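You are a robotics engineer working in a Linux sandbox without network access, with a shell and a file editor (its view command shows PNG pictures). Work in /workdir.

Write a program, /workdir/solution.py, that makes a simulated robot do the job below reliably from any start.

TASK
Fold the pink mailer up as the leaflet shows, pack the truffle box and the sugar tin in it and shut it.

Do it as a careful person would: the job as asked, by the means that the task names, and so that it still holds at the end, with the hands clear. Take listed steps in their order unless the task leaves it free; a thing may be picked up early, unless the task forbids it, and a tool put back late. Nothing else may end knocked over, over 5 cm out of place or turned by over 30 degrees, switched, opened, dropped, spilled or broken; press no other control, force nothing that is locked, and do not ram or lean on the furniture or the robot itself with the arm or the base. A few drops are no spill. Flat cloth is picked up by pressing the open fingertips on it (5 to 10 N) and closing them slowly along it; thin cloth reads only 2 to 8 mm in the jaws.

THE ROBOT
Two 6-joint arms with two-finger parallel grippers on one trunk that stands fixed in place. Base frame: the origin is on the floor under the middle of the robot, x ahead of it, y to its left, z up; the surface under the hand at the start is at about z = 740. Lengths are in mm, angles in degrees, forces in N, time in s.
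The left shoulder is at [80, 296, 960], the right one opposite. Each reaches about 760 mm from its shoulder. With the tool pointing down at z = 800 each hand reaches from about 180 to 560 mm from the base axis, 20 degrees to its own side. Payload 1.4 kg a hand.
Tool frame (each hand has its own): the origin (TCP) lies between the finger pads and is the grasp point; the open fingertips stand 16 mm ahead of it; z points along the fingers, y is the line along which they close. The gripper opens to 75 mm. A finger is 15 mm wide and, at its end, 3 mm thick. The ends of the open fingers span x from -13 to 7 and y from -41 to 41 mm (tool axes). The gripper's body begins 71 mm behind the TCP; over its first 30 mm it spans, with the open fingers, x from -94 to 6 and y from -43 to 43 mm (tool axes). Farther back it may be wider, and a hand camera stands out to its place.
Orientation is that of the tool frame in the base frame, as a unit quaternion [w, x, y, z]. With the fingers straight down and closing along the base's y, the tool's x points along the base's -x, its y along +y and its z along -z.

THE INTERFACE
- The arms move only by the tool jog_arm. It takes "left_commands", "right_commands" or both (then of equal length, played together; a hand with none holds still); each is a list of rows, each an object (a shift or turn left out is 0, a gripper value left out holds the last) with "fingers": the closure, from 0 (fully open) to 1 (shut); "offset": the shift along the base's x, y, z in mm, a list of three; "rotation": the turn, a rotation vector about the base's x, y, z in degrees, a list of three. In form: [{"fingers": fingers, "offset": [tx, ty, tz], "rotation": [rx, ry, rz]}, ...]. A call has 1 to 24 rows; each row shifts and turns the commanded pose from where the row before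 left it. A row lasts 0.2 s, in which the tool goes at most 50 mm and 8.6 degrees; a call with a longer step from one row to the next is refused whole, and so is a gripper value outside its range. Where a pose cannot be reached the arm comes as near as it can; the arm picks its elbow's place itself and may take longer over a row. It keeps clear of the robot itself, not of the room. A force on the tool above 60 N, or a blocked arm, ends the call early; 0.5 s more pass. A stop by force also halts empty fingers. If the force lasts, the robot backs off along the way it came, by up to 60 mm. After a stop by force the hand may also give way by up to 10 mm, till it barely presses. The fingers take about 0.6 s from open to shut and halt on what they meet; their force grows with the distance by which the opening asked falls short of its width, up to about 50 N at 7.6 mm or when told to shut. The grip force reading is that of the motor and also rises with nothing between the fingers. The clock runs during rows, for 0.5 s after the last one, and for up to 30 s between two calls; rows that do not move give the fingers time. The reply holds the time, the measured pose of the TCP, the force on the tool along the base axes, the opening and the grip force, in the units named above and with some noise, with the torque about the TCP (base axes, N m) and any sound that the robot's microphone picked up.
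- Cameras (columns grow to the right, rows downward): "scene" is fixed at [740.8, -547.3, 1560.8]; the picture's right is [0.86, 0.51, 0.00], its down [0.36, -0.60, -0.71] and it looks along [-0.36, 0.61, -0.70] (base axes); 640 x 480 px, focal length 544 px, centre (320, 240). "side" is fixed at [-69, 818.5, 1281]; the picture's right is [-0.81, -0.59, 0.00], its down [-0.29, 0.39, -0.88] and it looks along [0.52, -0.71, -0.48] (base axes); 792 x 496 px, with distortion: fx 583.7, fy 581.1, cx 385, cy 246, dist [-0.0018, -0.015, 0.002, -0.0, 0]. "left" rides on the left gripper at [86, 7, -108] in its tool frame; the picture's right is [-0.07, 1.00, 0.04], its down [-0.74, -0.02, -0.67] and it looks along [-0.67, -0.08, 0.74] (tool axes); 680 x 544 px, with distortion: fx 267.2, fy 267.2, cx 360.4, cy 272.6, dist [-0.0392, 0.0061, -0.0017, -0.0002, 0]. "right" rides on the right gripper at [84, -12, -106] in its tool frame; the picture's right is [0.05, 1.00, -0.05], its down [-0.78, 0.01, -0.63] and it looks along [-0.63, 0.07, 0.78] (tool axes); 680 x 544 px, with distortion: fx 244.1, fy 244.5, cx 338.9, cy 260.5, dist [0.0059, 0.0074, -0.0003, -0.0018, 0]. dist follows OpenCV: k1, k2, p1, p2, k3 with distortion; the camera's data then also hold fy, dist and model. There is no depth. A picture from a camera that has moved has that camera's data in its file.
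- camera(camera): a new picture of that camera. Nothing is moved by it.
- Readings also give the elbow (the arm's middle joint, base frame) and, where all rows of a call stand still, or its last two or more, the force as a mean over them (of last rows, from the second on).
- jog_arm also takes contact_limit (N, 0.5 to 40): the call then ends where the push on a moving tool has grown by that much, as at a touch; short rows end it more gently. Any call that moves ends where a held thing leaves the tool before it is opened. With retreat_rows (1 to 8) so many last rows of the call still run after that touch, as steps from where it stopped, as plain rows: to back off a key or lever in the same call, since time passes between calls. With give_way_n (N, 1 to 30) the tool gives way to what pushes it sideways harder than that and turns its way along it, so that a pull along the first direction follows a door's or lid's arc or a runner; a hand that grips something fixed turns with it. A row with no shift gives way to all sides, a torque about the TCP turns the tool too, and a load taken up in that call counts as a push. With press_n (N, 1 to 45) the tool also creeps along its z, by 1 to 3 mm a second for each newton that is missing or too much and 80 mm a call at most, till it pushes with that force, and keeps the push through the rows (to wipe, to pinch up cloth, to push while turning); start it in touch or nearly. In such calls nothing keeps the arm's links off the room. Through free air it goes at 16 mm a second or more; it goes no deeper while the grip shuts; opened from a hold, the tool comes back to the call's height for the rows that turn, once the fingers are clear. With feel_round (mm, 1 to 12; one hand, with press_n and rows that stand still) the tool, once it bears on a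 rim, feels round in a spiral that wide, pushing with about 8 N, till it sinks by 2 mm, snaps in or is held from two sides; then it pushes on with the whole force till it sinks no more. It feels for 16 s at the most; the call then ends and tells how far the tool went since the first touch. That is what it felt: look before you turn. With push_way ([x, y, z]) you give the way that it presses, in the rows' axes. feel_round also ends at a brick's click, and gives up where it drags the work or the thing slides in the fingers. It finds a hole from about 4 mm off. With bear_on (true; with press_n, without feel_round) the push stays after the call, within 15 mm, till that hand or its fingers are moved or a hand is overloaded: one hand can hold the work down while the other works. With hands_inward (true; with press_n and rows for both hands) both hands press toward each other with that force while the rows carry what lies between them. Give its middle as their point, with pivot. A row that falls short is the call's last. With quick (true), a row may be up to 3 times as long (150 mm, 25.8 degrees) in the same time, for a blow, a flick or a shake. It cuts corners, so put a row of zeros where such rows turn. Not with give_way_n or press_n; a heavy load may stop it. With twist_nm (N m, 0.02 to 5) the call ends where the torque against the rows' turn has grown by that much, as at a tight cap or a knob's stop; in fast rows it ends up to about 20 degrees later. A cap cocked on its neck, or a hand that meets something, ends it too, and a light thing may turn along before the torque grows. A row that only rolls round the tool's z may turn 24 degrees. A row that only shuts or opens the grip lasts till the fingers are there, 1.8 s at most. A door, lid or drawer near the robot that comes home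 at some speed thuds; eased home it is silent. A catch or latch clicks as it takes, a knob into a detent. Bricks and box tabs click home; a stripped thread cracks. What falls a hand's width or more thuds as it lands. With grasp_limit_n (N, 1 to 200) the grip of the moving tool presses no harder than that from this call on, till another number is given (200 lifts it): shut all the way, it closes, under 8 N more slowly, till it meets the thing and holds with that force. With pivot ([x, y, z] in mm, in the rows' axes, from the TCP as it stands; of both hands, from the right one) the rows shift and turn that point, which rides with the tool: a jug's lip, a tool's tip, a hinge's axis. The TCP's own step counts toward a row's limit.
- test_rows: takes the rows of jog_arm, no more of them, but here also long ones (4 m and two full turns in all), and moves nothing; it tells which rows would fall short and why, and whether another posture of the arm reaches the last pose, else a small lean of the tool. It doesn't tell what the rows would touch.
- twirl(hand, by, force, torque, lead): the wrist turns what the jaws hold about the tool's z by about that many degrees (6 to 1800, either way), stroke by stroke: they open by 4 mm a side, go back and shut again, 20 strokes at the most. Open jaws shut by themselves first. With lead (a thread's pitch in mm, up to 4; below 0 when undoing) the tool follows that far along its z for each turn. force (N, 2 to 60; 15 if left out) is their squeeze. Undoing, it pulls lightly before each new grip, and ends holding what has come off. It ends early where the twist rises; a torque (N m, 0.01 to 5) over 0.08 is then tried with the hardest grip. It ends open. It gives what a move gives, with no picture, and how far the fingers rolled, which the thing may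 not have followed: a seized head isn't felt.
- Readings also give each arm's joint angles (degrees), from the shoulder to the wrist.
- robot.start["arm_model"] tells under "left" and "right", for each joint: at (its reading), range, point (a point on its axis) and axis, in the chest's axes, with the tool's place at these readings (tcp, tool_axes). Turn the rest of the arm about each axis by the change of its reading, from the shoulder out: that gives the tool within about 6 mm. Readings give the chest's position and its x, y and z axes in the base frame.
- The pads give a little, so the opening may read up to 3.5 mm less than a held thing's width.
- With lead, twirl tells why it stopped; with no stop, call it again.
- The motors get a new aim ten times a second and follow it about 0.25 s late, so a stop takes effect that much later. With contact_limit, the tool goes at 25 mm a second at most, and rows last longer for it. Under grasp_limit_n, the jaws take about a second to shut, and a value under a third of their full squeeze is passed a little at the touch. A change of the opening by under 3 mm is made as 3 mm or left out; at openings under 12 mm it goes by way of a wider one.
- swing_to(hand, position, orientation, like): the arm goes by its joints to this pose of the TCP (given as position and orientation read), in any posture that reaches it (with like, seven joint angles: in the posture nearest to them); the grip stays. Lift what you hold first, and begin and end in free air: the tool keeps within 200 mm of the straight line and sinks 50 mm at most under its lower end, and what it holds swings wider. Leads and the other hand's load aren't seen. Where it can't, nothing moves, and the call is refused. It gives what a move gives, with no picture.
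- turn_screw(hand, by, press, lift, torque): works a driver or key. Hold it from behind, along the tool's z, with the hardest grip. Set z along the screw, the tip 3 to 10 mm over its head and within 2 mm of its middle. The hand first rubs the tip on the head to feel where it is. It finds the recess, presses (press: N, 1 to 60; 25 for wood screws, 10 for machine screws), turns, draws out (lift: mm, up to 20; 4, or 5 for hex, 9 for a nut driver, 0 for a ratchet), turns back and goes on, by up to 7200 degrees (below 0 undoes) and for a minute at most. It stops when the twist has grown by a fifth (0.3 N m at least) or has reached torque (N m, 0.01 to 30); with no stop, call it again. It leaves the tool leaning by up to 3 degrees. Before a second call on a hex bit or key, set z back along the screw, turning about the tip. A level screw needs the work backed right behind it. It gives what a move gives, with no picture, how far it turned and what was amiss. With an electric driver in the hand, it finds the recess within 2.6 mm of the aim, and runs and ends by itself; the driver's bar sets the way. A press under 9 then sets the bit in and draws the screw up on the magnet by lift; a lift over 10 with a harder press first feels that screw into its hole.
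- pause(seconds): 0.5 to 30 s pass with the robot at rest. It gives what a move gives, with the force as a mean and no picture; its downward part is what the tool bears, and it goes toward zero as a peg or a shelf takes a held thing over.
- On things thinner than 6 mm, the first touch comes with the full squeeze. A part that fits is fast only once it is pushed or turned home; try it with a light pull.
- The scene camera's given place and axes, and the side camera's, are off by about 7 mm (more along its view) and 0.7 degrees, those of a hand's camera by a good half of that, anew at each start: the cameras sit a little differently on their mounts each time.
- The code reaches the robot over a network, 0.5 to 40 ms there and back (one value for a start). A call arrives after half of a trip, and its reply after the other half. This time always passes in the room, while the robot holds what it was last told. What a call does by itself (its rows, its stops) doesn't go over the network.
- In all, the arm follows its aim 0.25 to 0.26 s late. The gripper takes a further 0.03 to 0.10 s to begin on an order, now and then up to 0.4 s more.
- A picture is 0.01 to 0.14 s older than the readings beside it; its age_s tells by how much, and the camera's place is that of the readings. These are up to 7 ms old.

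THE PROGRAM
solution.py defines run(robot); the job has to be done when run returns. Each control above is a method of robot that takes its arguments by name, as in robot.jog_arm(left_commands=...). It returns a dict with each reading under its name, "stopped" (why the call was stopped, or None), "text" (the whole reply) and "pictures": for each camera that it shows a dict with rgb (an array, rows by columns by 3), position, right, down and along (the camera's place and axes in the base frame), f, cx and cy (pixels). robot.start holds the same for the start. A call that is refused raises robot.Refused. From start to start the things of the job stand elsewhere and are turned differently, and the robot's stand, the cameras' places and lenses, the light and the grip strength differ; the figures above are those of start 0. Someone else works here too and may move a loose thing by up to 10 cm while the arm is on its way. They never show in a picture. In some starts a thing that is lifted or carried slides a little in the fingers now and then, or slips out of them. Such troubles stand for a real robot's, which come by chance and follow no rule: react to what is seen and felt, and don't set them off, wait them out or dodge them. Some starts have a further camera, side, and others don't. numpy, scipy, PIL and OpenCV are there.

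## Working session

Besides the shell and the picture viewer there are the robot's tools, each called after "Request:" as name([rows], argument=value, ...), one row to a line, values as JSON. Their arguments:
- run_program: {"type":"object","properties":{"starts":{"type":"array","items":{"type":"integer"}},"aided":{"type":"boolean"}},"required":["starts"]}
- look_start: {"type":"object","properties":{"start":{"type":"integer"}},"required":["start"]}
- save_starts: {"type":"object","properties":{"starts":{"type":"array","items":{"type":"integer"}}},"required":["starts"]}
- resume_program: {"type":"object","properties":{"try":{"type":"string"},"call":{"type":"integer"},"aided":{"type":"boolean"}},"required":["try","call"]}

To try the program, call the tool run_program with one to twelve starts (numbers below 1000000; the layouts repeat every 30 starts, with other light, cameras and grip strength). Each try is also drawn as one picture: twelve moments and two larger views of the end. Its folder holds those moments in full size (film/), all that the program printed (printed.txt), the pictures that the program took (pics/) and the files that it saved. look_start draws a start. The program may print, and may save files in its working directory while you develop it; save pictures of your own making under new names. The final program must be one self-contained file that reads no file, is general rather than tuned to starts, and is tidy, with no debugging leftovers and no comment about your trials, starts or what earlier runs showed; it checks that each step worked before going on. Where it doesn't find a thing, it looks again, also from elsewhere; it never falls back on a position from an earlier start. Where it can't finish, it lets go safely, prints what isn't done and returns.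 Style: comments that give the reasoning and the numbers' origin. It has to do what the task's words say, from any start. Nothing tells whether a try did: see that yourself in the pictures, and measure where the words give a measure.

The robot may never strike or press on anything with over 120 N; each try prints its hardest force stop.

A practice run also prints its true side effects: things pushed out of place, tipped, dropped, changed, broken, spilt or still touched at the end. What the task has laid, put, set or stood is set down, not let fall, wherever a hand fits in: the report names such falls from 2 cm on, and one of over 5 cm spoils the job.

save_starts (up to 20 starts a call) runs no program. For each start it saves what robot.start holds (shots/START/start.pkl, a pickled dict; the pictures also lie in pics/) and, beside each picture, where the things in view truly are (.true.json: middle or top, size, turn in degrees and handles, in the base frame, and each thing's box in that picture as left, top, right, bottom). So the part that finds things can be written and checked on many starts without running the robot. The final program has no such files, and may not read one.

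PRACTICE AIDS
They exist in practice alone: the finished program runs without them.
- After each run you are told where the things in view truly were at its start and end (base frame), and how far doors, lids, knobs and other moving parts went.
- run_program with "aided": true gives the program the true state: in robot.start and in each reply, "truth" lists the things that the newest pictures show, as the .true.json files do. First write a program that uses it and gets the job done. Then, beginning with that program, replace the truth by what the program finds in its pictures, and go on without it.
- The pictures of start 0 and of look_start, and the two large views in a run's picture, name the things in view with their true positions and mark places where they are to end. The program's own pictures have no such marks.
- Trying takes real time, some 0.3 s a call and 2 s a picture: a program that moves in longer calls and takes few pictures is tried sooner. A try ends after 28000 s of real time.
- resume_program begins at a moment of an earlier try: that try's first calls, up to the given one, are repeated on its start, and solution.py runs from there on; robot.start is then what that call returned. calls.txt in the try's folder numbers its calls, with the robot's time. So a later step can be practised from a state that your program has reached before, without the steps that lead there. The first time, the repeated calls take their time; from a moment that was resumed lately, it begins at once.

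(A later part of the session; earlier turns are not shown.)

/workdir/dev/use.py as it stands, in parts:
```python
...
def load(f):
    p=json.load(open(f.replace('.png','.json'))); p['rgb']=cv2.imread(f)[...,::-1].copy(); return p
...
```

```bash
cd /workdir; cat src/g_survey.py dev/harness.py dev/e.py dev/mk.sh dev/dry.py dev/fake.py dev/use.py dev/ed.py
```

```text
# ------------------------------------------------------------------------------------------------
# Looking round.
# ------------------------------------------------------------------------------------------------

CAMERA_PLACE = vec(86, 0, -108)
CLEAR_SIGHT = unit((-0.45, 0, 0.89))  # the middle of what the hand does not hide from its camera


def sighting(target, axes, distance, gap=OPEN):
    """The aim from which the hand's camera sees a point from this far."""
    return Aim(target - distance * axes @ CLEAR_SIGHT + axes @ (TIP - CAMERA_PLACE), axes, gap)


def calibration_aims(rig, arm, count=9):
    """Postures that show the blank and differ as much as they can, in a short round."""
    target = rig.mailer.point(0, 50, 0)
    homeward = heading(arm_root(arm.side) - target)
    choices = [sighting(target, tool_axes(homeward + turn, lean), distance) for turn in range(-100, 101, 25)
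               for lean in itertools.product((-35, -15, 5, 25), (-35, -12, 12, 35)) for distance in (290, 370)]
    choices = [aim for aim in choices if aim.point[2] > rig.table + 120 and 260 < aim.point[0] < 540
               and rig.room(arm, aim, rig.other(arm).aim) > 20]
    joints = vec(arm.joints, *(arm.joints_for(aim)[0] for aim in choices))
    apart, picked = cdist(*[joints * vec(3, 2, 1.5, 1, 1.2, 0.6)] * 2), [0]
    for _ in range(min(count, len(choices))):
        picked.append(int(apart[picked].min(0).argmax()))
    tour = [picked.pop(0)]
    while picked:
        tour.append(picked.pop(int(np.abs(joints[picked] - joints[tour[-1]]).max(1).argmin())))
    return [choices[i - 1] for i in tour[1:]]


def adopt_calibration(rig, views, touches=()):
    calibrations, blank, miss = calibrate(views, touches, rig.mailer.pose)
    for view in (*views, *touches):
        view.pose = blank @ inverse(rig.mailer.pose) @ view.pose
    rig.mailer = Mailer(blank)
    for arm in rig.arms:
        arm.calibration = calibrations[arm.side]
        arm.correction = arm.calibration.root
        arm.aim_here()
    return miss


def touch_blank(rig, arm):
    """A view with the fingertips resting on the blank, which tells how far they are from the camera."""
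    points = sorted((rig.mailer.point(x, y, HALF_CARD) for x in (-50, 0, 50) for y in (-30, 30)),
                    key=lambda point: norm(point - arm_root(arm.side)))
    hold = choose((aim for point in points for aim in presses(rig, arm, point, 3, 0)), lambda aim: [rig.room(arm, aim)])
    rig.travel(arm, hold.slack(40 * EZ))
    rig.move(arm, hold.slack(), hold.but(force=-3 * EZ), speed=10)
    view = rig.view(arm)
    view.doubt = view.doubt * 2
    share = fit_mailer([view], rig.mailer, 0.01)[1]
    rig.move(arm, hold.slack(), hold.slack(60 * EZ))
    rig.park(arm)
    return [view] if share > 0.65 else []


def survey(rig):
    """Finds the blank and calibrates both arms on it.  Gives the hands' views."""
    views = [View(picture) for picture in rig.robot.start["pictures"].values()]
    rig.mailer = Mailer(search_blank(views, 741.5)[0])
    views = []
    rig.park(*rig.arms)
    for arm in rig.arms:
        for aim in calibration_aims(rig, arm):
            rig.travel(arm, aim)
            view = rig.view(arm)
            yaw = round(heading(rig.mailer.axes[:, 0]))
            seen = search_blank([view], rig.mailer.middle[2], range(yaw - 9, yaw + 10, 3))[0]
            view.pose, view.doubt = rig.mailer.pose @ inverse(seen) @ view.pose, vec(8, 8, 8, 2, 2, 2)
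            if [fit_mailer([view], rig.mailer, 0.01) for _ in range(2)][-1][1] > 0.65:
                views.append(view)
        rig.park(arm)
    adopt_calibration(rig, views)
    print([a.calibration.values[12:15] for a in rig.arms])
    miss = adopt_calibration(rig, views, [view for arm in rig.arms for view in touch_blank(rig, arm)])
    print([a.calibration.values[12:15] for a in rig.arms])
    print(f"Calibrated on {len(views)} pictures to {miss:.1f} mm.")
    return views


def look(rig, *arms, shift=4, creases=None):
    """Measures the mailer anew from where these hands are, and corrects their own places by the same fit."""
    views = [rig.view(arm) for arm in arms]
    given = [view.pose for view in views]
    mailer, share = fit_mailer(views, rig.mailer, shift, creases)
    rig.mailer = mailer
    for arm, view, pose in zip(arms, views, given):
        arm.correction = view.pose @ inverse(pose) @ arm.calibration.root
    return share


# ---- development harness (not part of the final program) ----
import pickle, os, time, traceback
np.set_printoptions(precision=1,suppress=True,linewidth=200)
SHORT={p.name:''.join(w[0] for w in p.name.split()) for p in PANELS}
class Wrap:
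    def __init__(s,robot,n=0): s.r=robot; s.start=robot.start; s.n=n; s.truth={}; s.pics=[]; s.t=0
    def __getattr__(s,k):
        def f(**kw):
            s.n+=1; r=getattr(s.r,k)(**kw); s.t=r.get('t',s.t)
            if k=='camera': s.truth.update({t['name']:t for t in r.get('truth') or []}); s.pic=r['pictures'][kw['camera']]
            for l in r['text'].split('\n'):
                if 'sound' in l or 'short' in l: print('  #%d'%s.n,l[:200])
            return r
        return f
QUIET=()
def angs(d): return ' '.join('%s=%.0f'%(SHORT[k],v) for k,v in d.items() if abs(v)>.7 and SHORT[k] not in QUIET)
def truth(rig,*cams,tag='',use=False,keep=False):
    R=rig.robot
    if cams and not keep: R.truth={}
    for c in cams: R.camera(camera=c); cv2.imwrite('p%03d_%s.jpg'%(R.n,c),np.asarray(R.pic['rgb'],np.uint8)[...,::-1])
    m=R.truth.get('pink mailer'); A={p.name:R.truth['pink mailer '+p.name]['now'] for p in PANELS[1:] if 'pink mailer '+p.name in R.truth}
    if m: print('  #%d TRUE'%R.n,tag,[int(v) for v in m['centre']],int(m['yaw']),m['tilt'] or '',angs(A))
    if use: rig.mailer=rig.mailer.folded(A)
    return A
def show(rig,arm,tag=''):
    M=rig.mailer; print('  #%d'%rig.robot.n,tag,arm.side[0],place(inverse(M.pose),arm.point),'err',M.axes.T@(arm.point-arm.aim.point),'push',M.axes.T@arm.push,'w',arm.gap)
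_look=look
def look(rig,*arms,**kw):
    R=rig.robot; R.truth={}; guess=rig.mailer; got=[]; v0=rig.view
    def view(arm):
        v=v0(arm); got.append(({**R.pic,'rgb':cv2.imencode('.png',np.asarray(R.pic['rgb'],np.uint8))[1]},arm.side,v.pose,v.anchor,np.packbits(v.hidden)))
        if CHEAT: rig.mailer=rig.mailer.folded({p.name:R.truth['pink mailer '+p.name]['now'] for p in PANELS[1:] if 'pink mailer '+p.name in R.truth})
        return v
    rig.view=view
    try: r=_look(rig,*arms,**kw)
    finally:
        del rig.view
        pickle.dump(dict(views=got,pose=guess.pose,angles=guess.angles,kw=kw,truth=R.truth,out=(rig.mailer.pose,rig.mailer.angles)),open('look%03d.pkl'%R.n,'wb'))
    M=rig.mailer
    if VERBOSE:
        print('  #%d look'%R.n,''.join(a.side[0] for a in arms),'%.2f'%r,M.middle[:2],'%.1f'%heading(M.axes[:,0]),angs({k:M.angles[k] for k in kw.get('creases') or {}}),'corr',*[place(a.correction@inverse(a.calibration.root),a.point)-a.point for a in arms]); truth(rig)
    return r
def pack_state(o):
    if isinstance(o,(list,tuple)): return type(o)(pack_state(x) for x in o)
    if isinstance(o,dict): return {k:pack_state(v) for k,v in o.items()}
    if type(o).__name__ in globals() and hasattr(o,'__dict__'): return {'__cls':type(o).__name__,**{k:pack_state(v) for k,v in o.__dict__.items() if k not in('robot','arms','shapes')}}
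    return o
def unpack_state(o):
    if isinstance(o,(list,tuple)): return type(o)(unpack_state(x) for x in o)
    if isinstance(o,dict):
        d={k:unpack_state(v) for k,v in o.items() if k!='__cls'}
        if '__cls' not in o: return d
        x=object.__new__(globals()[o['__cls']]); x.__dict__.update(d)
        if o['__cls']=='Aim': x.shapes={}
        if o['__cls']=='Mailer': x.__init__(x.pose,x.angles)
        return x
    return o
def save(rig,name):
    pickle.dump((rig.robot.n,pack_state(rig)),open('ck_%s.pkl'%name,'wb')); print('CK',name,'call',rig.robot.n,'t %.0f'%rig.robot.t)
def restore(robot,run,name):
    import glob
    n,st=pickle.load(open(glob.glob('/workdir/runs/%s*/ck_%s.pkl'%(run,name))[0],'rb')); rig=unpack_state(st); rig.arms=[rig.left,rig.right]
    if robot: rig.robot=Wrap(robot,n)
    return rig
CHEAT=False; VERBOSE=True
def debug(*a): print('  ',*[{k:v for k,v in x.items() if isinstance(v,(int,float,str))} if isinstance(x,dict) else x for x in a])
def step(rig,f,*a,name=None,cams=('scene',)):
    name=name or f.__name__+''.join('_'+x.side[0] for x in a if hasattr(x,'side')); print('==',name)
    try: f(rig,*a)
    finally: t=rig.robot.truth; truth(rig,*cams,keep=True,use=CHEAT)
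    save(rig,name)
def bname(i):
    n=len(FINGER_BALLS)
    if i<FINGERS: return 'f(%d,%d)'%(FINGER_BALLS[i%n,0],FINGER_BALLS[i%n,2])
    if i<GRIPPER: return 'h(%d,%d)'%(HAND_BALLS[i-FINGERS,0],HAND_BALLS[i-FINGERS,2])
    return 'link%d'%(i-len(RADII))
def why(rig,aims,M=None,touching=(),lim=10):
    M=M or rig.mailer; out=[]; sh=[a.shape_at(b) for a,b in aims.items()]
    for (c,told,own),al,(a,aim) in zip(sh,(touching,()),aims.items()):
        s=a.side[0]; w=a.joints_for(aim); out+=[(own,s+' own %s'%np.round(w[0]+w[1]).astype(int))]
        d=(c[:,2]-RADII)[FINGERS:]-rig.table-8; out+=[(d.min(),s+' table '+bname(d.argmin()+FINGERS))]
        for p in PANELS:
            d=M.distance(c,[n for n in PANEL if n!=p.name])-RADII; d[FINGERS:]-=3; d[:FINGERS]*=2
            if p.name in [*M.lying(),*al]: d[:FINGERS]=99
            out+=[(d.min(),s+' %s %s'%(SHORT[p.name],bname(d.argmin())))]
    if len(sh)==2:
        for k in (0,1):
            d=cdist(sh[0][k],sh[1][k])-RADII-RADII[:,None]-(3,22)[k]
            if k: d[:GRIPPER,:GRIPPER]=99
            i,j=np.unravel_index(d.argmin(),d.shape); out+=[(d.min(),'arms %s %s'%(bname(i),bname(j)))]
    return '; '.join('%.0f %s'%o for o in sorted(out)[:3] if o[0]<lim)
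def whys(rig,arm,stroke,touching,hold=None,lim=8):
    last=None
    for i,(aim,st) in enumerate(stroke):
        w=why(rig,{arm:aim,**({rig.other(arm):hold} if hold else {})},st,touching,lim)
        if w and w!=last: print(' ',i,w)
        last=w
def explain(room,option):
    import sys
    f=sys._getframe(2).f_locals; print('   room %.0f'%room)
    if 'holder' not in f: return
    rig,arm=f['rig'],f['arm']
    if option is None: return
    plan,_,above,hold=option; W=[(why(rig,{arm:aim,rig.other(arm):braced(hold,aim)},st,f['touching'],6),i) for i,(aim,st) in enumerate(plan(rig.mailer))]
    W+=[(why(rig,{arm:aim,rig.other(arm):above},st,f['touching'],6),'above') for aim,st in coarse_first(plan(rig.mailer))[:2]]
    W=[(w,str(i)) for w,i in W]
    print('  ',min(((int(w.split()[0]),i,w) for w,i in W if w),default='')[1:],place(inverse(rig.mailer.pose),hold.point)[:2],rig.mailer.axes.T@hold.axes[:,2]*10)
def explain_travel(rig,arm,best,a,b):
    if best[1] is None: return print('   travel: none',a,b)
    o=rig.other(arm); r=[rig.room(arm,x,o.aim) for x in best[1]]; i=int(np.argmin(r))
    print('   travel %s %.0f ends %.0f %.0f at %d/%d'%(arm.side[0],best[0],a,b,i,len(r)),why(rig,{arm:best[1][i],o:o.aim},None,(),max(r[i]+3,3)))
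def run(robot):
    try: main(robot)
    except Exception as e: print('FAIL',repr(e),[(f.name,f.lineno) for f in traceback.extract_tb(e.__traceback__)][2:]); raise SystemExit(1)
CHUNK=0
_work=work
def work(rig,arm,*aims,**o):
    if len(aims)<10 or not CHUNK: return _work(rig,arm,*aims,**o)
    for i in range(0,len(aims),CHUNK):
        _work(rig,arm,*aims[i:i+CHUNK],**o); show(rig,arm); truth(rig,arm.side,*CAMS)
CAMS=()
CHEAT=True; VERBOSE=False
QUIET='lfe lbe rfe rbe'.split()
def main(robot):
    global CHUNK
    rig=restore(robot,'042_start21','raise_back_wall_l'); L,R=rig.arms
    def rep(): show(rig,R); truth(rig,'right')
    arm=L
    crease = rig.mailer.point(-90 * -arm.sign, WALL_Y - 15, 0)
    upright = Aim(crease, arm.pose[:3, :3], 0, place(inverse(arm.pose), crease), -15 * EZ)
    rig.move(arm, upright.carried(motion(np.r_[0, 0, 0, rig.mailer.way(-5, 0, 0)], rig.mailer.point(0, WALL_Y, 0))))
    show(rig, arm); truth(rig,'scene',use=True)
    CHUNK=6; step(rig,roll_side,R); assert norm(R.point-R.aim.point)<25
    a=R.aim; M=rig.mailer
    for f,dz in((9,8),(13,12),(17,12),(21,12)):
        b=a.but(-dz*EZ,force=-f*EZ)
        rig.move(R,b,speed=10); rep()
    rig.move(R,b.but(point=place(b.pose,TIP),at=TIP,gap=0),rest=2); rep()
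    truth(rig,'left','scene')
#!/bin/bash
cd /workdir; cat src/*.py dev/harness.py dev/e.py > solution.py; python -m py_compile solution.py
"dry run of e.py with the kinematic stand-in; flaps take the rest angle that their deepest planned fold gives"
from fake import *
G=use.__dict__
exec(open('e.py').read(),G)
def rest(robot,run,name):
    rig=restore(None,run,name); rig.robot=Fake(rig); return rig
su=G['set_up']; deep={}
def set_up(rig,arm,plans,touching,*a,**k):
    plans=list(plans); deep.clear()
    for n in PANEL.keys()-{"base"}: deep[n]=max(s.angles[n] for _,s in plans[0](rig.mailer))
    return su(rig,arm,plans,touching,*a,**k)
def look(rig,*a,creases={},**k):
    if not any(x.aim.force.any() for x in rig.arms):
        rig.mailer=rig.mailer.folded({c:max(rig.mailer.angles[c],.57*deep.get(c,0)-2) for c in creases})
    return 1
G.update(restore=rest,set_up=set_up,look=look,save=lambda rig,n:print('   calls',rig.robot.n))
t=time.time()
try: G['run'](None)
except SystemExit: pass
print('%.0f s'%(time.time()-t))
"kinematic stand-in for the robot, to try planning offline"
from use import *
import use
class Fake:
    def __init__(s,rig): s.rig=rig; s.n=0; s.t=0; s.truth={}; s.rows=0
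    def pause(s,**k): s.n+=1
    def jog_arm(s,**kw):
        s.n+=1; s.rows+=max(len(v) for k,v in kw.items() if 'commands' in k); r={'stopped':None,'text':''}
        for a in s.rig.arms:
            T=tool_pose(a.side,a.wanted); q=Rotation.from_matrix(T[:3,:3]).as_quat(); r[a.side+'_orientation']=[q[3],*q[:3]]; r[a.side+'_position']=T[:3,3]; r[a.side+'_width']=max(a.told_gap,2)
        return r
def fake(x=385,y=0,yaw=-90,angles={}):
    st={'pictures':{}}
    for h,sg in SIDES.items(): st.update({h+'_orientation':[0,0,1,0],h+'_position':[330,-340*sg,956],h+'_width':75})
    class R: start=st
    rig=Rig(R); rig.robot=Fake(rig); rig.mailer=Mailer(pose_of(rot_z(yaw),(x,y,741.5)),angles); return rig
use.look=lambda *a,**k:1; use.show=use.truth=lambda *a,**k:None
import glob,pickle,json,sys,time
exec(compile(''.join(open(f).read() for f in sorted(glob.glob('/workdir/src/*.py'))),'/workdir/dev/all.py','exec'))
open('/workdir/dev/all.py','w').write(''.join(open(f).read() for f in sorted(glob.glob('/workdir/src/*.py'))))
np.set_printoptions(precision=1,suppress=True,linewidth=200)
def things(s):
    T={}
    for f in sorted(glob.glob(f'/workdir/shots/{s}/pics/*.true.json')):
        for t in json.load(open(f))['things']: T[t['name']]=t
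    return T
def start(s): return pickle.load(open(f'/workdir/shots/{s}/start.pkl','rb'))
def load(f):
    p=json.load(open(f.replace('.png','.json'))); p['rgb']=cv2.imread(f)[...,::-1].copy(); return p
def sheet(ims,cols,out='/workdir/dev/m.png'):
    h=max(i.shape[0] for i in ims); w=max(i.shape[1] for i in ims); S=np.zeros((h*-(-len(ims)//cols),w*cols,3),np.uint8)
    for k,i in enumerate(ims): S[k//cols*h:,k%cols*w:][:i.shape[0],:i.shape[1]]=i if i.ndim==3 else i[...,None]
    cv2.imwrite(out,S[...,::-1])
exec(open('/workdir/dev/harness.py').read())
def sub(f,*pairs):
    import glob
    f=glob.glob('/workdir/src/%s*'%f)[0] if '/' not in f else f; s=open(f).read()
    for a,b in zip(pairs[::2],pairs[1::2]):
        if isinstance(a,tuple):
            i=s.index(a[0]); j=s.index(a[1],i) if a[1] else len(s); s=s[:i]+b+s[j:]
        else:
            assert s.count(a)==1,(s.count(a),a); s=s.replace(a,b)
    open(f,'w').write(s)
```

```bash
cd /workdir; cat src/c_vision.py src/d_calibration.py
```

```text
# ------------------------------------------------------------------------------------------------
# Seeing the mailer.
# ------------------------------------------------------------------------------------------------


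def disc(radius):
    return cv2.getStructuringElement(cv2.MORPH_ELLIPSE, (2 * radius + 1,) * 2)


def sample(image, pixels, outside=np.nan):
    return map_coordinates(image, [pixels[..., 1], pixels[..., 0]], np.float32, order=1, cval=outside)


class View:
    """A picture with its camera.  `pose` may be off by about `doubt`, turning about `anchor`."""

    def __init__(self, picture):
        axes = rot(rotvec_of(np.c_[picture["right"], picture["down"], picture["along"]]))
        self.pose = pose_of(axes, picture["position"])
        self.anchor, self.doubt = self.pose[:3, 3], vec(7, 7, 7, 0.7, 0.7, 0.7)
        self.focal = vec(picture["f"], picture.get("fy") or picture["f"])
        self.centre = vec(picture["cx"], picture["cy"])
        self.distortion = np.zeros(5) if picture.get("dist") is None else vec(*picture["dist"])

        # Every camera has its own colour cast.  Table, walls and floor are grey, and the least red of
        # what is bright, so they give the white balance.
        rgb = cv2.GaussianBlur(np.asarray(picture["rgb"], np.float32), (0, 0), 0.6) + 1
        bright = rgb[rgb[..., 1] > 0.6 * np.percentile(rgb[..., 1], 90)]
        ratio = bright[:, 0] / bright[:, 1]
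        self.rgb = rgb / np.median(bright[ratio < np.percentile(ratio, 10) * 1.08], 0)
        red, green, blue = np.moveaxis(self.rgb, -1, 0)
        self.redness = red - green
        self.pink = np.clip(self.redness / (red + 0.2) * 10 - 0.4, 0, 1) * (blue > 0.88 * green)
        dark = ((red < 0.55) & (self.pink < 0.5)).astype(np.uint8)
        self.hidden = cv2.dilate(cv2.morphologyEx(dark, cv2.MORPH_OPEN, disc(5)), disc(3))

    @property
    def eye(self):
        return self.pose[:3, 3]

    def pixels(self, points):
        local = (points - self.eye) @ self.pose[:3, :3]
        depth = np.maximum(local[..., 2], 0.45 * norm(local, axis=-1))
        x, y = local[..., 0] / depth, local[..., 1] / depth
        k1, k2, p1, p2, k3 = self.distortion
        r2 = x * x + y * y
        gain = 1 + r2 * (k1 + r2 * (k2 + r2 * k3))
        flat = np.stack([x * gain + 2 * p1 * x * y + p2 * (r2 + 2 * x * x),
                         y * gain + 2 * p2 * x * y + p1 * (r2 + 2 * y * y)], -1)
        return np.where((depth == local[..., 2])[..., None], self.centre + self.focal * flat, -1000)

    def rays(self, pixels):
        lens = vec([self.focal[0], 0, self.centre[0]], [0, self.focal[1], self.centre[1]], EZ)
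        flat = cv2.undistortPoints(np.asarray(pixels, float).reshape(-1, 1, 2), lens, self.distortion)[:, 0]
        return np.c_[flat, np.ones(len(flat))] @ self.pose[:3, :3].T

    def on_level(self, pixels, height):
        rays = self.rays(pixels)
        return self.eye + rays * ((height - self.eye[2]) / np.minimum(rays[:, 2:], -1e-3))

    def shows(self, points):
        return sample(self.hidden, self.pixels(points), 1) < 0.5


MAP_CELL = 4.0
MAP_CORNER = vec(0, -700)
MAP_SHAPE = (250, 350)


def map_points(height):
    """The cells of a map of the table, as points at this height."""
    cells = np.moveaxis(np.indices(MAP_SHAPE), 0, -1) * MAP_CELL + MAP_CORNER
    return np.dstack([cells, np.full(MAP_SHAPE, height)])


def search_blank(views, height, yaws=range(-180, 180, 3)):
    """Matches the flat blank's shape against the pink on the table.  Gives its pose and a score up to 1."""
    points = map_points(height)
    votes = sum(np.nan_to_num(2 * sample(v.pink, v.pixels(points)) - 1) * v.shows(points) for v in views)
    radius = int(330 / MAP_CELL)
    votes = np.pad(np.clip(votes, -1, 1).astype(np.float32), radius)
    cells = (np.indices((2 * radius + 1,) * 2) - radius) * MAP_CELL
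    flat = np.dstack([*cells, 0 * cells[0]])
    inside = (np.min([panel.beyond(flat) for panel in PANELS], 0) < 1).astype(np.float32)
    shape = 2 * inside - cv2.dilate(inside, disc(7))
    best = (-1, None)
    for yaw in yaws:
        turned = cv2.warpAffine(shape, cv2.getRotationMatrix2D((radius, radius), float(yaw), 1), shape.shape)
        _, score, _, (column, row) = cv2.minMaxLoc(cv2.matchTemplate(votes, turned, cv2.TM_CCORR))
        if score > best[0]:
            best = score, pose_of(rot_z(yaw), [*(MAP_CORNER + vec(row, column) * MAP_CELL), height])
    return best[1], best[0] / np.abs(shape).sum()


def outline_samples():
    """Points every 4 mm along the panels' sides: panel number, place, outward normal, is it a cut."""
    rows = []
    for i, panel in enumerate(PANELS):
        for kind, start, end, outward in zip(panel.sides, panel.corners, np.roll(panel.corners, -1, 0), panel.outward):
            for point in steps(start, end, 4)[1:-1] if kind != "-" else ():
                in_notch = point[1] < -120 and abs(point[0]) < 14
                at_tab = abs(point[0]) == INNER_END and 15 < abs(point[1]) < 46
                if not in_notch and not at_tab:
                    rows.append((i, point, outward, kind == "c"))
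    return [np.array(column) for column in zip(*rows)]


OUTLINE = outline_samples()


def expected_edges(view, mailer, only=None):
    """Where pink should end in this view: against the room, or at a cut face, which is not pink.
    Gives panel numbers, points, pixels and the outward normals in the picture."""
    number, flat, outward, is_cut = (column if only is None else column[only] for column in OUTLINE)
    frames = np.array(mailer.frames)[number]
    points = np.einsum("nij,nj->ni", frames[:, :3, :3], flat) + frames[:, :3, 3]
    outward = np.einsum("nij,nj->ni", frames[:, :3, :3], outward)
    distance = norm(view.eye - points, axis=1)
    to_eye = (view.eye - points) / distance[:, None]
    facing = (frames[:, :3, 2] * to_eye).sum(1)
    points = points + frames[:, :3, 2] * (HALF_CARD * np.sign(facing))[:, None]
    sideways = np.cross(np.cross(frames[:, :3, 2], outward), to_eye)
    sideways *= (np.sign((sideways * outward).sum(1)) / (norm(sideways, axis=1) + 1e-9))[:, None]
    probes = np.r_[points - 2 * outward, points + 4 * sideways]
    within, behind = np.split(mailer.first_hit(view.eye, probes - view.eye)[0], 2)
    cut_pixels = 2 * HALF_CARD * (outward * to_eye).sum(1) * view.focal[0] / distance
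    keep = (within == number) & (np.abs(facing) > 0.1) & view.shows(points)
    keep &= (behind < 0) | is_cut & (cut_pixels > 1.2) & (mailer.distance(points + 4 * outward) > 1)
    points, pixels = points[keep], view.pixels(points[keep])
    along = view.pixels(points + np.cross(frames[:, :3, 2], outward)[keep]) - pixels
    normals = along[:, ::-1] * vec(1, -1) / (norm(along, axis=1)[:, None] + 1e-9)
    normals *= np.sign(((view.pixels(points + sideways[keep]) - pixels) * normals).sum(1))[:, None]
    return number[keep], points, pixels, normals


def edge_offsets(view, pixels, normals, reach):
    """How many pixels along each normal the pink really ends; nan where it does not within reach."""
    offsets = np.arange(-reach.max(initial=0) - 2, reach.max(initial=0) + 2.01, 0.25)
    line = pixels[:, None] + normals[:, None] * offsets[:, None]
    redness, offsets = sample(view.redness, line), offsets[5:-5]
    drop = np.nan_to_num(redness[:, :-10] - redness[:, 10:]) * (sample(view.hidden, line[:, 5:-5], 1) < 0.5)
    drop *= (np.abs(offsets) <= reach[:, None] + 0.5) & (drop > 0.3 * np.nan_to_num(redness[:, :-10]))
    best = (drop * (1 - 0.3 * (offsets / np.maximum(reach[:, None], 8)) ** 2)).argmax(1)
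    found = (drop[np.arange(len(best)), best] > 0.04) & (np.abs(offsets[best]) <= reach)
    return np.where(found, offsets[best], np.nan)


def fit_mailer(views, guess, shift, creases=None):
    """Refines the mailer's place on the table (off by about `shift`), the creases named with their
    uncertainties, and the views' poses, until the model's edges lie on those in the pictures.
    Gives the mailer and the share of its expected edges that were found."""
    creases = creases or {}
    first_view = 3 + len(creases)
    prior = np.r_[shift, shift, shift / 2.5, list(creases.values()), np.concatenate([v.doubt for v in views])]
    carried = np.array([[hangs_on(panel.name, name) for panel in PANELS] for name in creases])
    given = [view.pose for view in views]
    change, mailer = np.zeros(len(prior)), guess
    for trust in (2.5, 1.5, 0.9, 0.5, 0.25, 0.1, 0, 0):
        slopes, misses, reaches = [], [], []
        for k, view in enumerate(views):
            number, points, pixels, normals = expected_edges(view, mailer)
            pull = np.stack([((view.pixels(points + e) - pixels) * normals).sum(1) for e in (EX, EY, EZ)], 1)
            slope = np.zeros((len(points), len(prior)))
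            slope[:, :2], slope[:, 2] = pull[:, :2], np.radians(np.cross(points - mailer.middle, pull)[:, 2])
            for j, name in enumerate(creases):
                panel = PANEL[name]
                turning = np.cross(points - mailer.point(*panel.corners[0], on=name), pull)
                slope[:, 3 + j] = np.radians(turning @ mailer.way(*panel.axis, on=name)) * carried[j][number]
            slope[:, first_view + 6 * k:][:, :6] = -np.c_[pull, np.radians(np.cross(points - view.anchor, pull))]
            reaches.append(np.clip(trust * norm(slope * prior, axis=1), 2.5, 40))
            misses.append(edge_offsets(view, pixels, normals, reaches[-1]))
            slopes.append(slope)
        found = np.isfinite(np.concatenate(misses))
        slope, miss, reach = (np.concatenate(parts)[found] for parts in (slopes, misses, reaches))
        step = np.zeros(len(prior))
        for _ in range(5):
            weight = 0.3 / (1 + ((miss - slope @ step) / (0.3 * reach)) ** 2) / (reach / 2.5)
            step = np.linalg.solve(slope.T * weight @ slope + np.diag(prior ** -2.0),
                                   slope.T @ (weight * miss) - change / prior ** 2)
        change += step
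        mailer = Mailer(motion(vec(*change[:2], 0, 0, 0, change[2]), guess.middle) @ guess.pose,
                        guess.angles | {name: guess.angles[name] + change[3 + j] for j, name in enumerate(creases)})
        for k, view in enumerate(views):
            view.pose = motion(change[first_view + 6 * k:][:6], view.anchor) @ given[k]
    return mailer, (np.abs(miss) < 1.5).sum() / (len(found) + 5)


# ------------------------------------------------------------------------------------------------
# Calibration.  The joints read some degrees off and the cameras sit some millimetres off, anew at
# each start.  The flat blank is a known pattern, so pictures of it from several postures give both.
# ------------------------------------------------------------------------------------------------

HAND_WEIGHT, HAND_CENTRE = 10.0, vec(-35, 0, -110)
TIP_CORNER = vec(6.5, 1.7, 15.7)  # The fingertip's corner that the camera sees; y from the finger's inner face.


class Calibration:
    """Joint offsets, the links' give (degrees per N m) and the mounting errors of camera and arm."""

    USUAL = np.r_[np.zeros(6), 0.05, 0.05, 0.1, 0.8, 0.8, 0.8, np.zeros(12)]
    SPREAD = np.r_[[2.5] * 6, 0.02, 0.04, 0.04, 0.2, 0.2, 0.2, 3, 3, 3, 0.4, 0.4, 0.4, 5, 4, 3, 0.6, 0.6, 0.1]

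    def __init__(self, side, values=USUAL):
        self.side, self.values = side, values
        self.offsets, self.give = values[:6], values[6:12]
        self.root = motion(values[18:], arm_root(side))

    def joint_error(self, q, force=(0, 0, 0), at=(0, 0, 0)):
        """True less read joint angles, while the tool point `at` pushes with this force."""
        torque = levers(self.side, q, HAND_CENTRE) @ (HAND_WEIGHT * EZ) + levers(self.side, q, at) @ force
        return self.offsets - self.give * torque

    def mount(self, nominal):
        return motion(self.values[12:18], nominal[:3, 3]) @ nominal


def tip_corners(gap):
    return vec(TIP_CORNER + gap / 2 * EY, (TIP_CORNER + gap / 2 * EY) * vec(1, -1, 1))


def fingertip_directions(views):
    """Where the two fingertips are seen, in camera axes.  They are what stays dark in all of a hand's pictures."""
    view, zoom, half = views[0], 4, 32
    brightness = np.percentile([v.rgb[..., 0] for v in views], 75, axis=0).astype(np.float32)
    tool = view.pose @ inverse(view.mount)
    found = []
    for corner in tip_corners(view.gap):
        tip, shaft = view.pixels(place(tool, [corner, corner + vec(-5, 2 * np.sign(corner[1]), -15)]))
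        patch = cv2.resize(cv2.getRectSubPix(brightness, (2 * half + 1,) * 2, tuple(tip)), None, fx=zoom, fy=zoom)
        labels = cv2.connectedComponents((patch < np.percentile(patch, [2, 70]).mean()).astype(np.uint8))[1]
        finger = np.argwhere(labels == np.bincount(labels[labels > 0]).argmax())[:, ::-1]
        reach = finger @ unit(tip - shaft)
        found.append(tip + (finger[reach > reach.max() - 2].mean(0) + 0.5) / zoom - 0.5 - half)
    return (view.rays(found) @ view.pose[:3, :3])[:, :2]


def calibrate(views, touches, blank):
    """From hand views fitted to the blank at the pose `blank`: both arms' calibrations, the blank's true
    pose and the median miss at the tool."""
    by_side = {side: [view for view in views if view.side == side] for side in SIDES}
    tips = {side: fingertip_directions(own) for side, own in by_side.items() if len(own) > 3}

    def unpack(x):
        arms = {side: Calibration(side, values) for side, values in zip(SIDES, np.split(x[4:], 2))}
        return arms, motion(vec(*x[:3], 0, 0, x[3]), blank[:3, 3]) @ blank

    def misses(arms, true_blank):
        return np.array([change_between(
            arms[v.side].root @ tool_pose(v.side, v.joints + arms[v.side].joint_error(v.joints)),
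            true_blank @ inverse(blank) @ v.pose @ inverse(arms[v.side].mount(v.mount))) for v in views])

    def residuals(x):
        arms, true_blank = unpack(x)
        # What no model explains is the joints' play: about 1 mm and 0.3 degrees at the tool.
        parts = [(misses(arms, true_blank) / vec(1, 1, 1, 0.3, 0.3, 0.3)).ravel()]
        for side, arm in arms.items():
            parts.append((arm.values - arm.USUAL) / arm.SPREAD)
            if side in tips:
                view = by_side[side][0]
                seen = place(inverse(arm.mount(view.mount)), tip_corners(view.gap))
                parts.append((seen[:, :2] / seen[:, 2:] - tips[side]).ravel() * view.focal[0])
        for view in touches:
            tool = inverse(blank) @ view.pose @ inverse(arms[view.side].mount(view.mount))
            parts.append((place(tool, TIP_CORNER * vec(1, 0, 1))[2:] - HALF_CARD) / 0.25)
        return np.concatenate(parts)

    arms, true_blank = unpack(least_squares(residuals, np.r_[np.zeros(4), Calibration.USUAL, Calibration.USUAL],
                                            loss="soft_l1", f_scale=2, max_nfev=12).x)
    return arms, true_blank, np.median(norm(misses(arms, true_blank)[:, :3], axis=1))
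```

```bash
cd /workdir; ls runs/046_start21 runs/046_start21/film; cat runs/046_start21/printed.txt | tail -40; cat runs/042_start21/printed.txt | tail -70
```

```text
runs/046_start21:
calls.txt
ck_roll_side_r.pkl
film
film.png
look202.pkl
p200_scene.jpg
p204_right.jpg
p206_right.jpg
p208_right.jpg
p210_right.jpg
p211_scene.jpg
p215_right.jpg
p217_right.jpg
p219_right.jpg
p221_right.jpg
p223_right.jpg
p224_left.jpg
p225_scene.jpg
pics
printed.txt
solution.py

runs/046_start21/film:
00_389s.png
01_389s.png
02_389s.png
03_389s.png
04_390s.png
05_390s.png
06_403s.png
07_403s.png
08_411s.png
09_411s.png
10_411s.png
11_411s.png
  #199  l [-89.9  41.8  -3.4] err [ 0.1 -2.3 -4.7] push [ -0.6  -1.5 -12.1] w 2.8
  #200 TRUE  [384, 36, 746] -84  fw=80 bw=92 l=-1 row=50
== roll_side_r
   {'side': 'right', 'across': 14, 'slant': 42} [-90.   44.1] [ 0.1  5.8 -8.1]
  #203  r [ 95.5  17.2 107.6] err [-2.   3.2  4.6] push [-1.3  0.8 -1.5] w 75.0
  #204 TRUE  [384, 36, 746] -84  bw=92 row=68 rwt=5 riw=55 rlw=-2
  #205  r [44.6 19.8 86.1] err [-3.1  5.8  8. ] push [-0.9 -0.4 -2.8] w 75.0
  #206 TRUE  [384, 36, 746] -84  bw=92 l=-4 row=80 rwt=9 riw=81 rlw=-3
  #207  r [54.6 20.9 51.2] err [0.3 6.9 9.1] push [-2.2  2.3 -9.9] w 44.6
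  #208 TRUE  [384, 36, 746] -84  bw=92 row=86 rwt=4 riw=121 rlw=-2
  #209  r [83.2 16.8 26.6] err [-1.9  2.8  3.9] push [-0.2  0.6 -7.5] w 13.4
  #210 TRUE  [384, 36, 746] -84  bw=91 row=90 rwt=45 riw=128 rlw=-3
  #211 TRUE  [384, 36, 746] -84  bw=91 row=90 rwt=45 riw=127 rlw=-3
CK roll_side_r call 211 t 402
   stopped in row 2 (right hand): the held thing left the tool; the commanded pose is now the measured one [-0.3, 0.3, 0.4] [1.6, 2.2, 0.3]
   stopped in row 2 (right hand): the held thing left the tool; the commanded pose is now the measured one [0.9, -1.1, -0.1] [0.7, -1.1, -0.2]
  #214  r [85.6 11.5 14.9] err [ 0.4 -2.5  0.3] push [ -0.1   1.2 -10.1] w 10.4
  #215 TRUE  [383, 36, 747] -85  bw=91 row=90 rwt=58 riw=120 rlw=-2
  #216  r [85.  12.9 15.7] err [-0.2 -1.1  5. ] push [ -0.7   3.  -17.4] w 10.3
  #217 TRUE  [383, 36, 747] -85  bw=91 row=90 rwt=59 riw=119 rlw=-2
  #218  r [85.1 10.  14.2] err [-0.1 -4.   3.5] push [ -0.9   3.7 -22.4] w 10.1
  #219 TRUE  [383, 36, 747] -85  fw=82 bw=91 row=90 rwt=63 riw=116
  #220  r [87.6  9.4 10.2] err [ 2.5 -4.6 -0.5] push [ -0.5   2.1 -23.8] w 10.1
  #221 TRUE  [383, 36, 747] -85  fw=82 bw=91 row=90 rwt=65 riw=114
  #222  r [93.2 12.2 12.9] err [ 2.2 -4.7 -0.4] push [ -0.4   1.9 -23.4] w 8.5
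  #223 TRUE  [383, 36, 747] -85  fw=82 bw=91 row=90 rwt=65 riw=115
  #225 TRUE  [383, 36, 747] -85  fw=82 bw=91 row=90 rwt=65 riw=115
== crease_front_ear_r
   {'name': 'right front ear', 'last': 150, 'radius': 40, 'across': -100, 'slant': 15, 'camera_side': -1} [-130.    0.] [ 4.5 -1.2 -8.8]
  #137  r [130.5 -67.8  39.5] err [ 0.5 -0.8 -0.7] push [-0.3  0.3 -0.8] w 2.0
  #139  r [ 56.5 -46.6  44.9] err [ 1.1 -0.3  1.1] push [-0.1  0.2 -0. ] w 2.0
  #140 TRUE  [384, 37, 747] -84  fw=80 rfe=149 rbe=93
  #145 TRUE  [384, 37, 747] -84  fw=80 rfe=88 rbe=93
CK crease_front_ear_r call 145 t 292
== crease_side_r
   {'name': 'right inner wall', 'last': 95, 'across': 0, 'pitch': 0} [-20.   0.] [ 1.8  1.9 -9.7]
  #153  r [233.2  -1.1  -1. ] err [ 0.2 -1.1  2. ] push [-7.6  0.2 -3.9] w 36.7
  #161 TRUE  [384, 37, 746] -84  fw=80 rfe=88 rbe=93 rwt=3 riw=47
CK crease_side_r call 161 t 324
== raise_side_r
   {'side': 'right', 'last': 88, 'lean': 25, 'slant': 10} [-70.   0.] [ 4.3 -1.9 -8.8]
  #178 TRUE  [384, 36, 746] -84  fw=80 rfe=88 rbe=93 row=50 rwt=3 riw=48
CK raise_side_r call 178 t 355
== raise_back_wall_l
   room 4
   ('0', '4 r rfe h(90,-116)') [0. 0.] [-3.   3.6 -8.8]
   {'side': 'left'} [0. 0.] [-3.   3.6 -8.8]
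  #187  l [-87.4  67.1  50.1] err [ 1.2 -1.3 -0. ] push [ -0.3 -11.    2.7] w 2.8
  #188 TRUE  [384, 36, 746] -84  fw=80 bw=27 rfe=88 rbe=93 row=50
  #189  l [-87.4  41.9  48.4] err [ 2.6 -5.3 -1.3] push [ -0.9 -10.3  -1.1] w 2.8
  #190 TRUE  [384, 36, 746] -84  fw=80 bw=53 rfe=88 rbe=93 row=50
  #191  l [-87.5  41.5  48.2] err [ 2.5 -5.7 -1.5] push [ -0.9 -10.2  -0.9] w 2.6
  #192 TRUE  [384, 36, 746] -84  fw=80 bw=53 rfe=88 rbe=93 row=50
  #195  l [-91.9  36.5  48.3] err [ -1.9 -10.7  -1.3] push [-0.3 -0.3 -7.9] w 2.6
  #196 TRUE  [384, 36, 747] -84  fw=80 bw=53 tf=-1 rfe=88 rbe=93
  #197  l [-88.5  11.1  23.6] err [ 1.5 -5.9 -5.4] push [ -0.8  -0.2 -13.2] w 2.8
  #198 TRUE  [384, 36, 747] -84  fw=80 bw=92 l=-1 tf=-1 rfe=88 rbe=93 row=50
CK raise_back_wall_l call 198 t 389
== roll_side_r
   {'side': 'right', 'across': 0, 'slant': 32} [-90.  17.] [ 0.   6.7 -7.4]
  #201  r [133.6   1.   98.5] err [-0.3  1.   0.1] push [-0.1  0.   0.3] w 60.0
  #202 TRUE  [384, 36, 746] -84  bw=92 rfe=88 rbe=93 row=52 rwt=4 riw=50
  #203  r [ 97.1   1.8 104.1] err [-0.4  1.8  1. ] push [-0.4 -0.4  0.4] w 60.0
  #204 TRUE  [384, 36, 747] -84  bw=92 rfe=88 rbe=93 row=70 rwt=5 riw=55 rlw=-2
  #205  r [66.5  1.8 95.3] err [3.6 1.8 0.4] push [-1.9  0.  -0.8] w 60.0
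  #206 TRUE  [384, 36, 747] -84  bw=92 rfe=88 rbe=93 row=80 rwt=8 riw=69 rlw=-3
  #207  r [51.3  2.7 80.7] err [3.  2.7 2.6] push [-2.3  0.7 -2.8] w 55.0
  #208 TRUE  [384, 36, 746] -84  bw=92 l=-3 rfe=88 rbe=93 row=84 rwt=10 riw=83 rlw=-3
  #209  r [51.9  3.3 63.5] err [4.  3.3 4.2] push [-1.7  1.2 -4.2] w 50.0
  #210 TRUE  [384, 36, 746] -84  fw=80 bw=92 rfe=88 rbe=93 row=86 rwt=11 riw=100 rlw=-3
  #211  r [57.1  5.6 50.6] err [2.  5.6 8.9] push [-2.3  1.8 -5.2] w 40.2
  #212 TRUE  [384, 36, 746] -84  fw=80 bw=92 rfe=89 rbe=93 row=89 rwt=11 riw=116 rlw=-3
  #213  r [69.6  7.  41.7] err [ 0.9  7.  13.4] push [-2.6  2.7 -7.5] w 24.7
  #214 TRUE  [384, 36, 746] -84  fw=80 bw=91 rfe=90 rbe=93 row=90 rwt=18 riw=131 rlw=-2
  #215  r [89.9  6.8 39.3] err [ 0.   6.8 17.4] push [-2.   4.1 -9.9] w 9.4
  #216 TRUE  [384, 36, 746] -84  bw=91 rfe=90 rbe=90 row=90 rwt=50 riw=126 rlw=-2
  #217  r [90.6  6.9 38.6] err [ 0.7  6.9 16.7] push [-2.   3.9 -9.5] w 8.3
  #218 TRUE  [384, 36, 746] -84  bw=91 rfe=90 rbe=90 row=90 rwt=55 riw=124 rlw=-2
  #219  r [ 89.8 -39.4  85.4] err [-0.1  0.4 -0.1] push [-0.  -0.2  0.1] w 34.2
  #220 TRUE  [384, 37, 746] -84  bw=91 rfe=90 rbe=90 row=90 rwt=30 riw=72 rlw=-2
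  #222 TRUE  [384, 37, 746] -84  bw=91 rfe=90 rbe=90 row=90 rwt=30 riw=72 rlw=-2
CK roll_side_r call 222 t 408
```

```bash
cd /workdir; python -c "
import json
d=json.load(open('shots/21/pics/000_scene.true.json'))
for t in d['things']: print(t)
" | cut -c1-400
```

```text
{'name': 'pink mailer', 'centre': [382.0, 38.0, 747.0], 'size': [186.0, 118.0, 3.0], 'yaw': -86.0, 'tilt': 0, 'foot_top_z': [745.0, 748.0], 'box': [227, 226, 312, 291]}
{'name': 'truffle box', 'centre': [544.0, 301.0, 755.0], 'size': [100.0, 44.0, 21.0], 'yaw': 23.0, 'tilt': 0, 'foot_top_z': [745.0, 766.0], 'box': [283, 164, 321, 192]}
{'name': 'pink mailer inside', 'top': [386.0, 38.0, 748.0], 'size': [142.0, 91.0], 'yaw': -86.0}
{'name': 'sugar tin', 'centre': [346.0, -356.0, 754.0], 'size': [56.0, 56.0, 18.0], 'yaw': 160.0, 'tilt': 0, 'foot_top_z': [745.0, 763.0], 'box': [300, 380, 335, 413]}
{'name': 'pink mailer right front ear', 'centre': [300.0, -85.0, 747.0], 'handles': [[305.0, -106.0, 747.0]], 'moves': 'turns', 'axis': [-1.0, -0.08, 0.0], 'pivot': [296.0, -59.0, 747.0], 'now': -0.0, 'shut_open': [90.0, 0.0], 'box': [226, 290, 265, 315]}
{'name': 'pink mailer right wall top', 'centre': [394.0, -126.0, 746.0], 'moves': 'turns', 'axis': [-1.0, -0.08, 0.0], 'pivot': [394.0, -122.0, 746.0], 'now': 0.0, 'shut_open': [90.0, 0.0], 'box': [272, 295, 326, 313]}
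{'name': 'pink mailer right outer wall', 'centre': [392.0, -89.0, 747.0], 'moves': 'turns', 'axis': [-1.0, -0.08, 0.0], 'pivot': [389.0, -55.0, 747.0], 'now': -0.0, 'shut_open': [90.0, 0.0], 'box': [258, 274, 327, 312]}
{'name': 'pink mailer right inner wall', 'centre': [397.0, -162.0, 746.0], 'handles': [[399.0, -187.0, 746.0]], 'moves': 'turns', 'axis': [-1.0, -0.08, 0.0], 'pivot': [395.0, -129.0, 746.0], 'now': 0.0, 'shut_open': [90.0, 0.0], 'box': [273, 296, 340, 336]}
{'name': 'copper post', 'centre': [259.0, 445.0, 776.0], 'size': [20.0, 20.0, 62.0], 'yaw': 49.0, 'tilt': 0, 'foot_top_z': [745.0, 807.0], 'box': [168, 152, 179, 176]}
{'name': 'copper post', 'centre': [250.0, 502.0, 776.0], 'size': [20.0, 20.0, 62.0], 'yaw': -23.0, 'tilt': 0, 'foot_top_z': [745.0, 807.0]}
{'name': 'copper post', 'centre': [292.0, 380.0, 776.0], 'size': [20.0, 20.0, 62.0], 'yaw': -50.0, 'tilt': 0, 'foot_top_z': [745.0, 807.0], 'box': [186, 162, 197, 187]}
{'name': 'pink mailer front wall', 'centre': [290.0, 30.0, 747.0], 'moves': 'turns', 'axis': [-0.08, 1.0, 0.0], 'pivot': [323.0, 33.0, 747.0], 'now': 0.0, 'shut_open': [90.0, 0.0], 'box': [198, 240, 257, 300]}
{'name': 'copper post', 'centre': [254.0, 605.0, 776.0], 'size': [20.0, 20.0, 62.0], 'yaw': -49.0, 'tilt': 0, 'foot_top_z': [745.0, 807.0]}
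{'name': 'pink mailer right back ear', 'centre': [482.0, -71.0, 747.0], 'handles': [[479.0, -92.0, 747.0]], 'moves': 'turns', 'axis': [-1.0, -0.08, 0.0], 'pivot': [482.0, -45.0, 747.0], 'now': -0.0, 'shut_open': [90.0, 0.0], 'box': [313, 265, 346, 289]}
{'name': 'pink mailer back wall', 'centre': [474.0, 45.0, 747.0], 'moves': 'turns', 'axis': [0.08, -1.0, 0.0], 'pivot': [441.0, 42.0, 746.0], 'now': 0.0, 'shut_open': [90.0, 0.0], 'box': [279, 220, 341, 274]}
{'name': 'napkin holder', 'centre': [477.0, 493.0, 760.0], 'size': [260.0, 260.0, 30.0], 'yaw': -79.0, 'tilt': 0, 'foot_top_z': [745.0, 775.0], 'box': [190, 123, 317, 185]}
```

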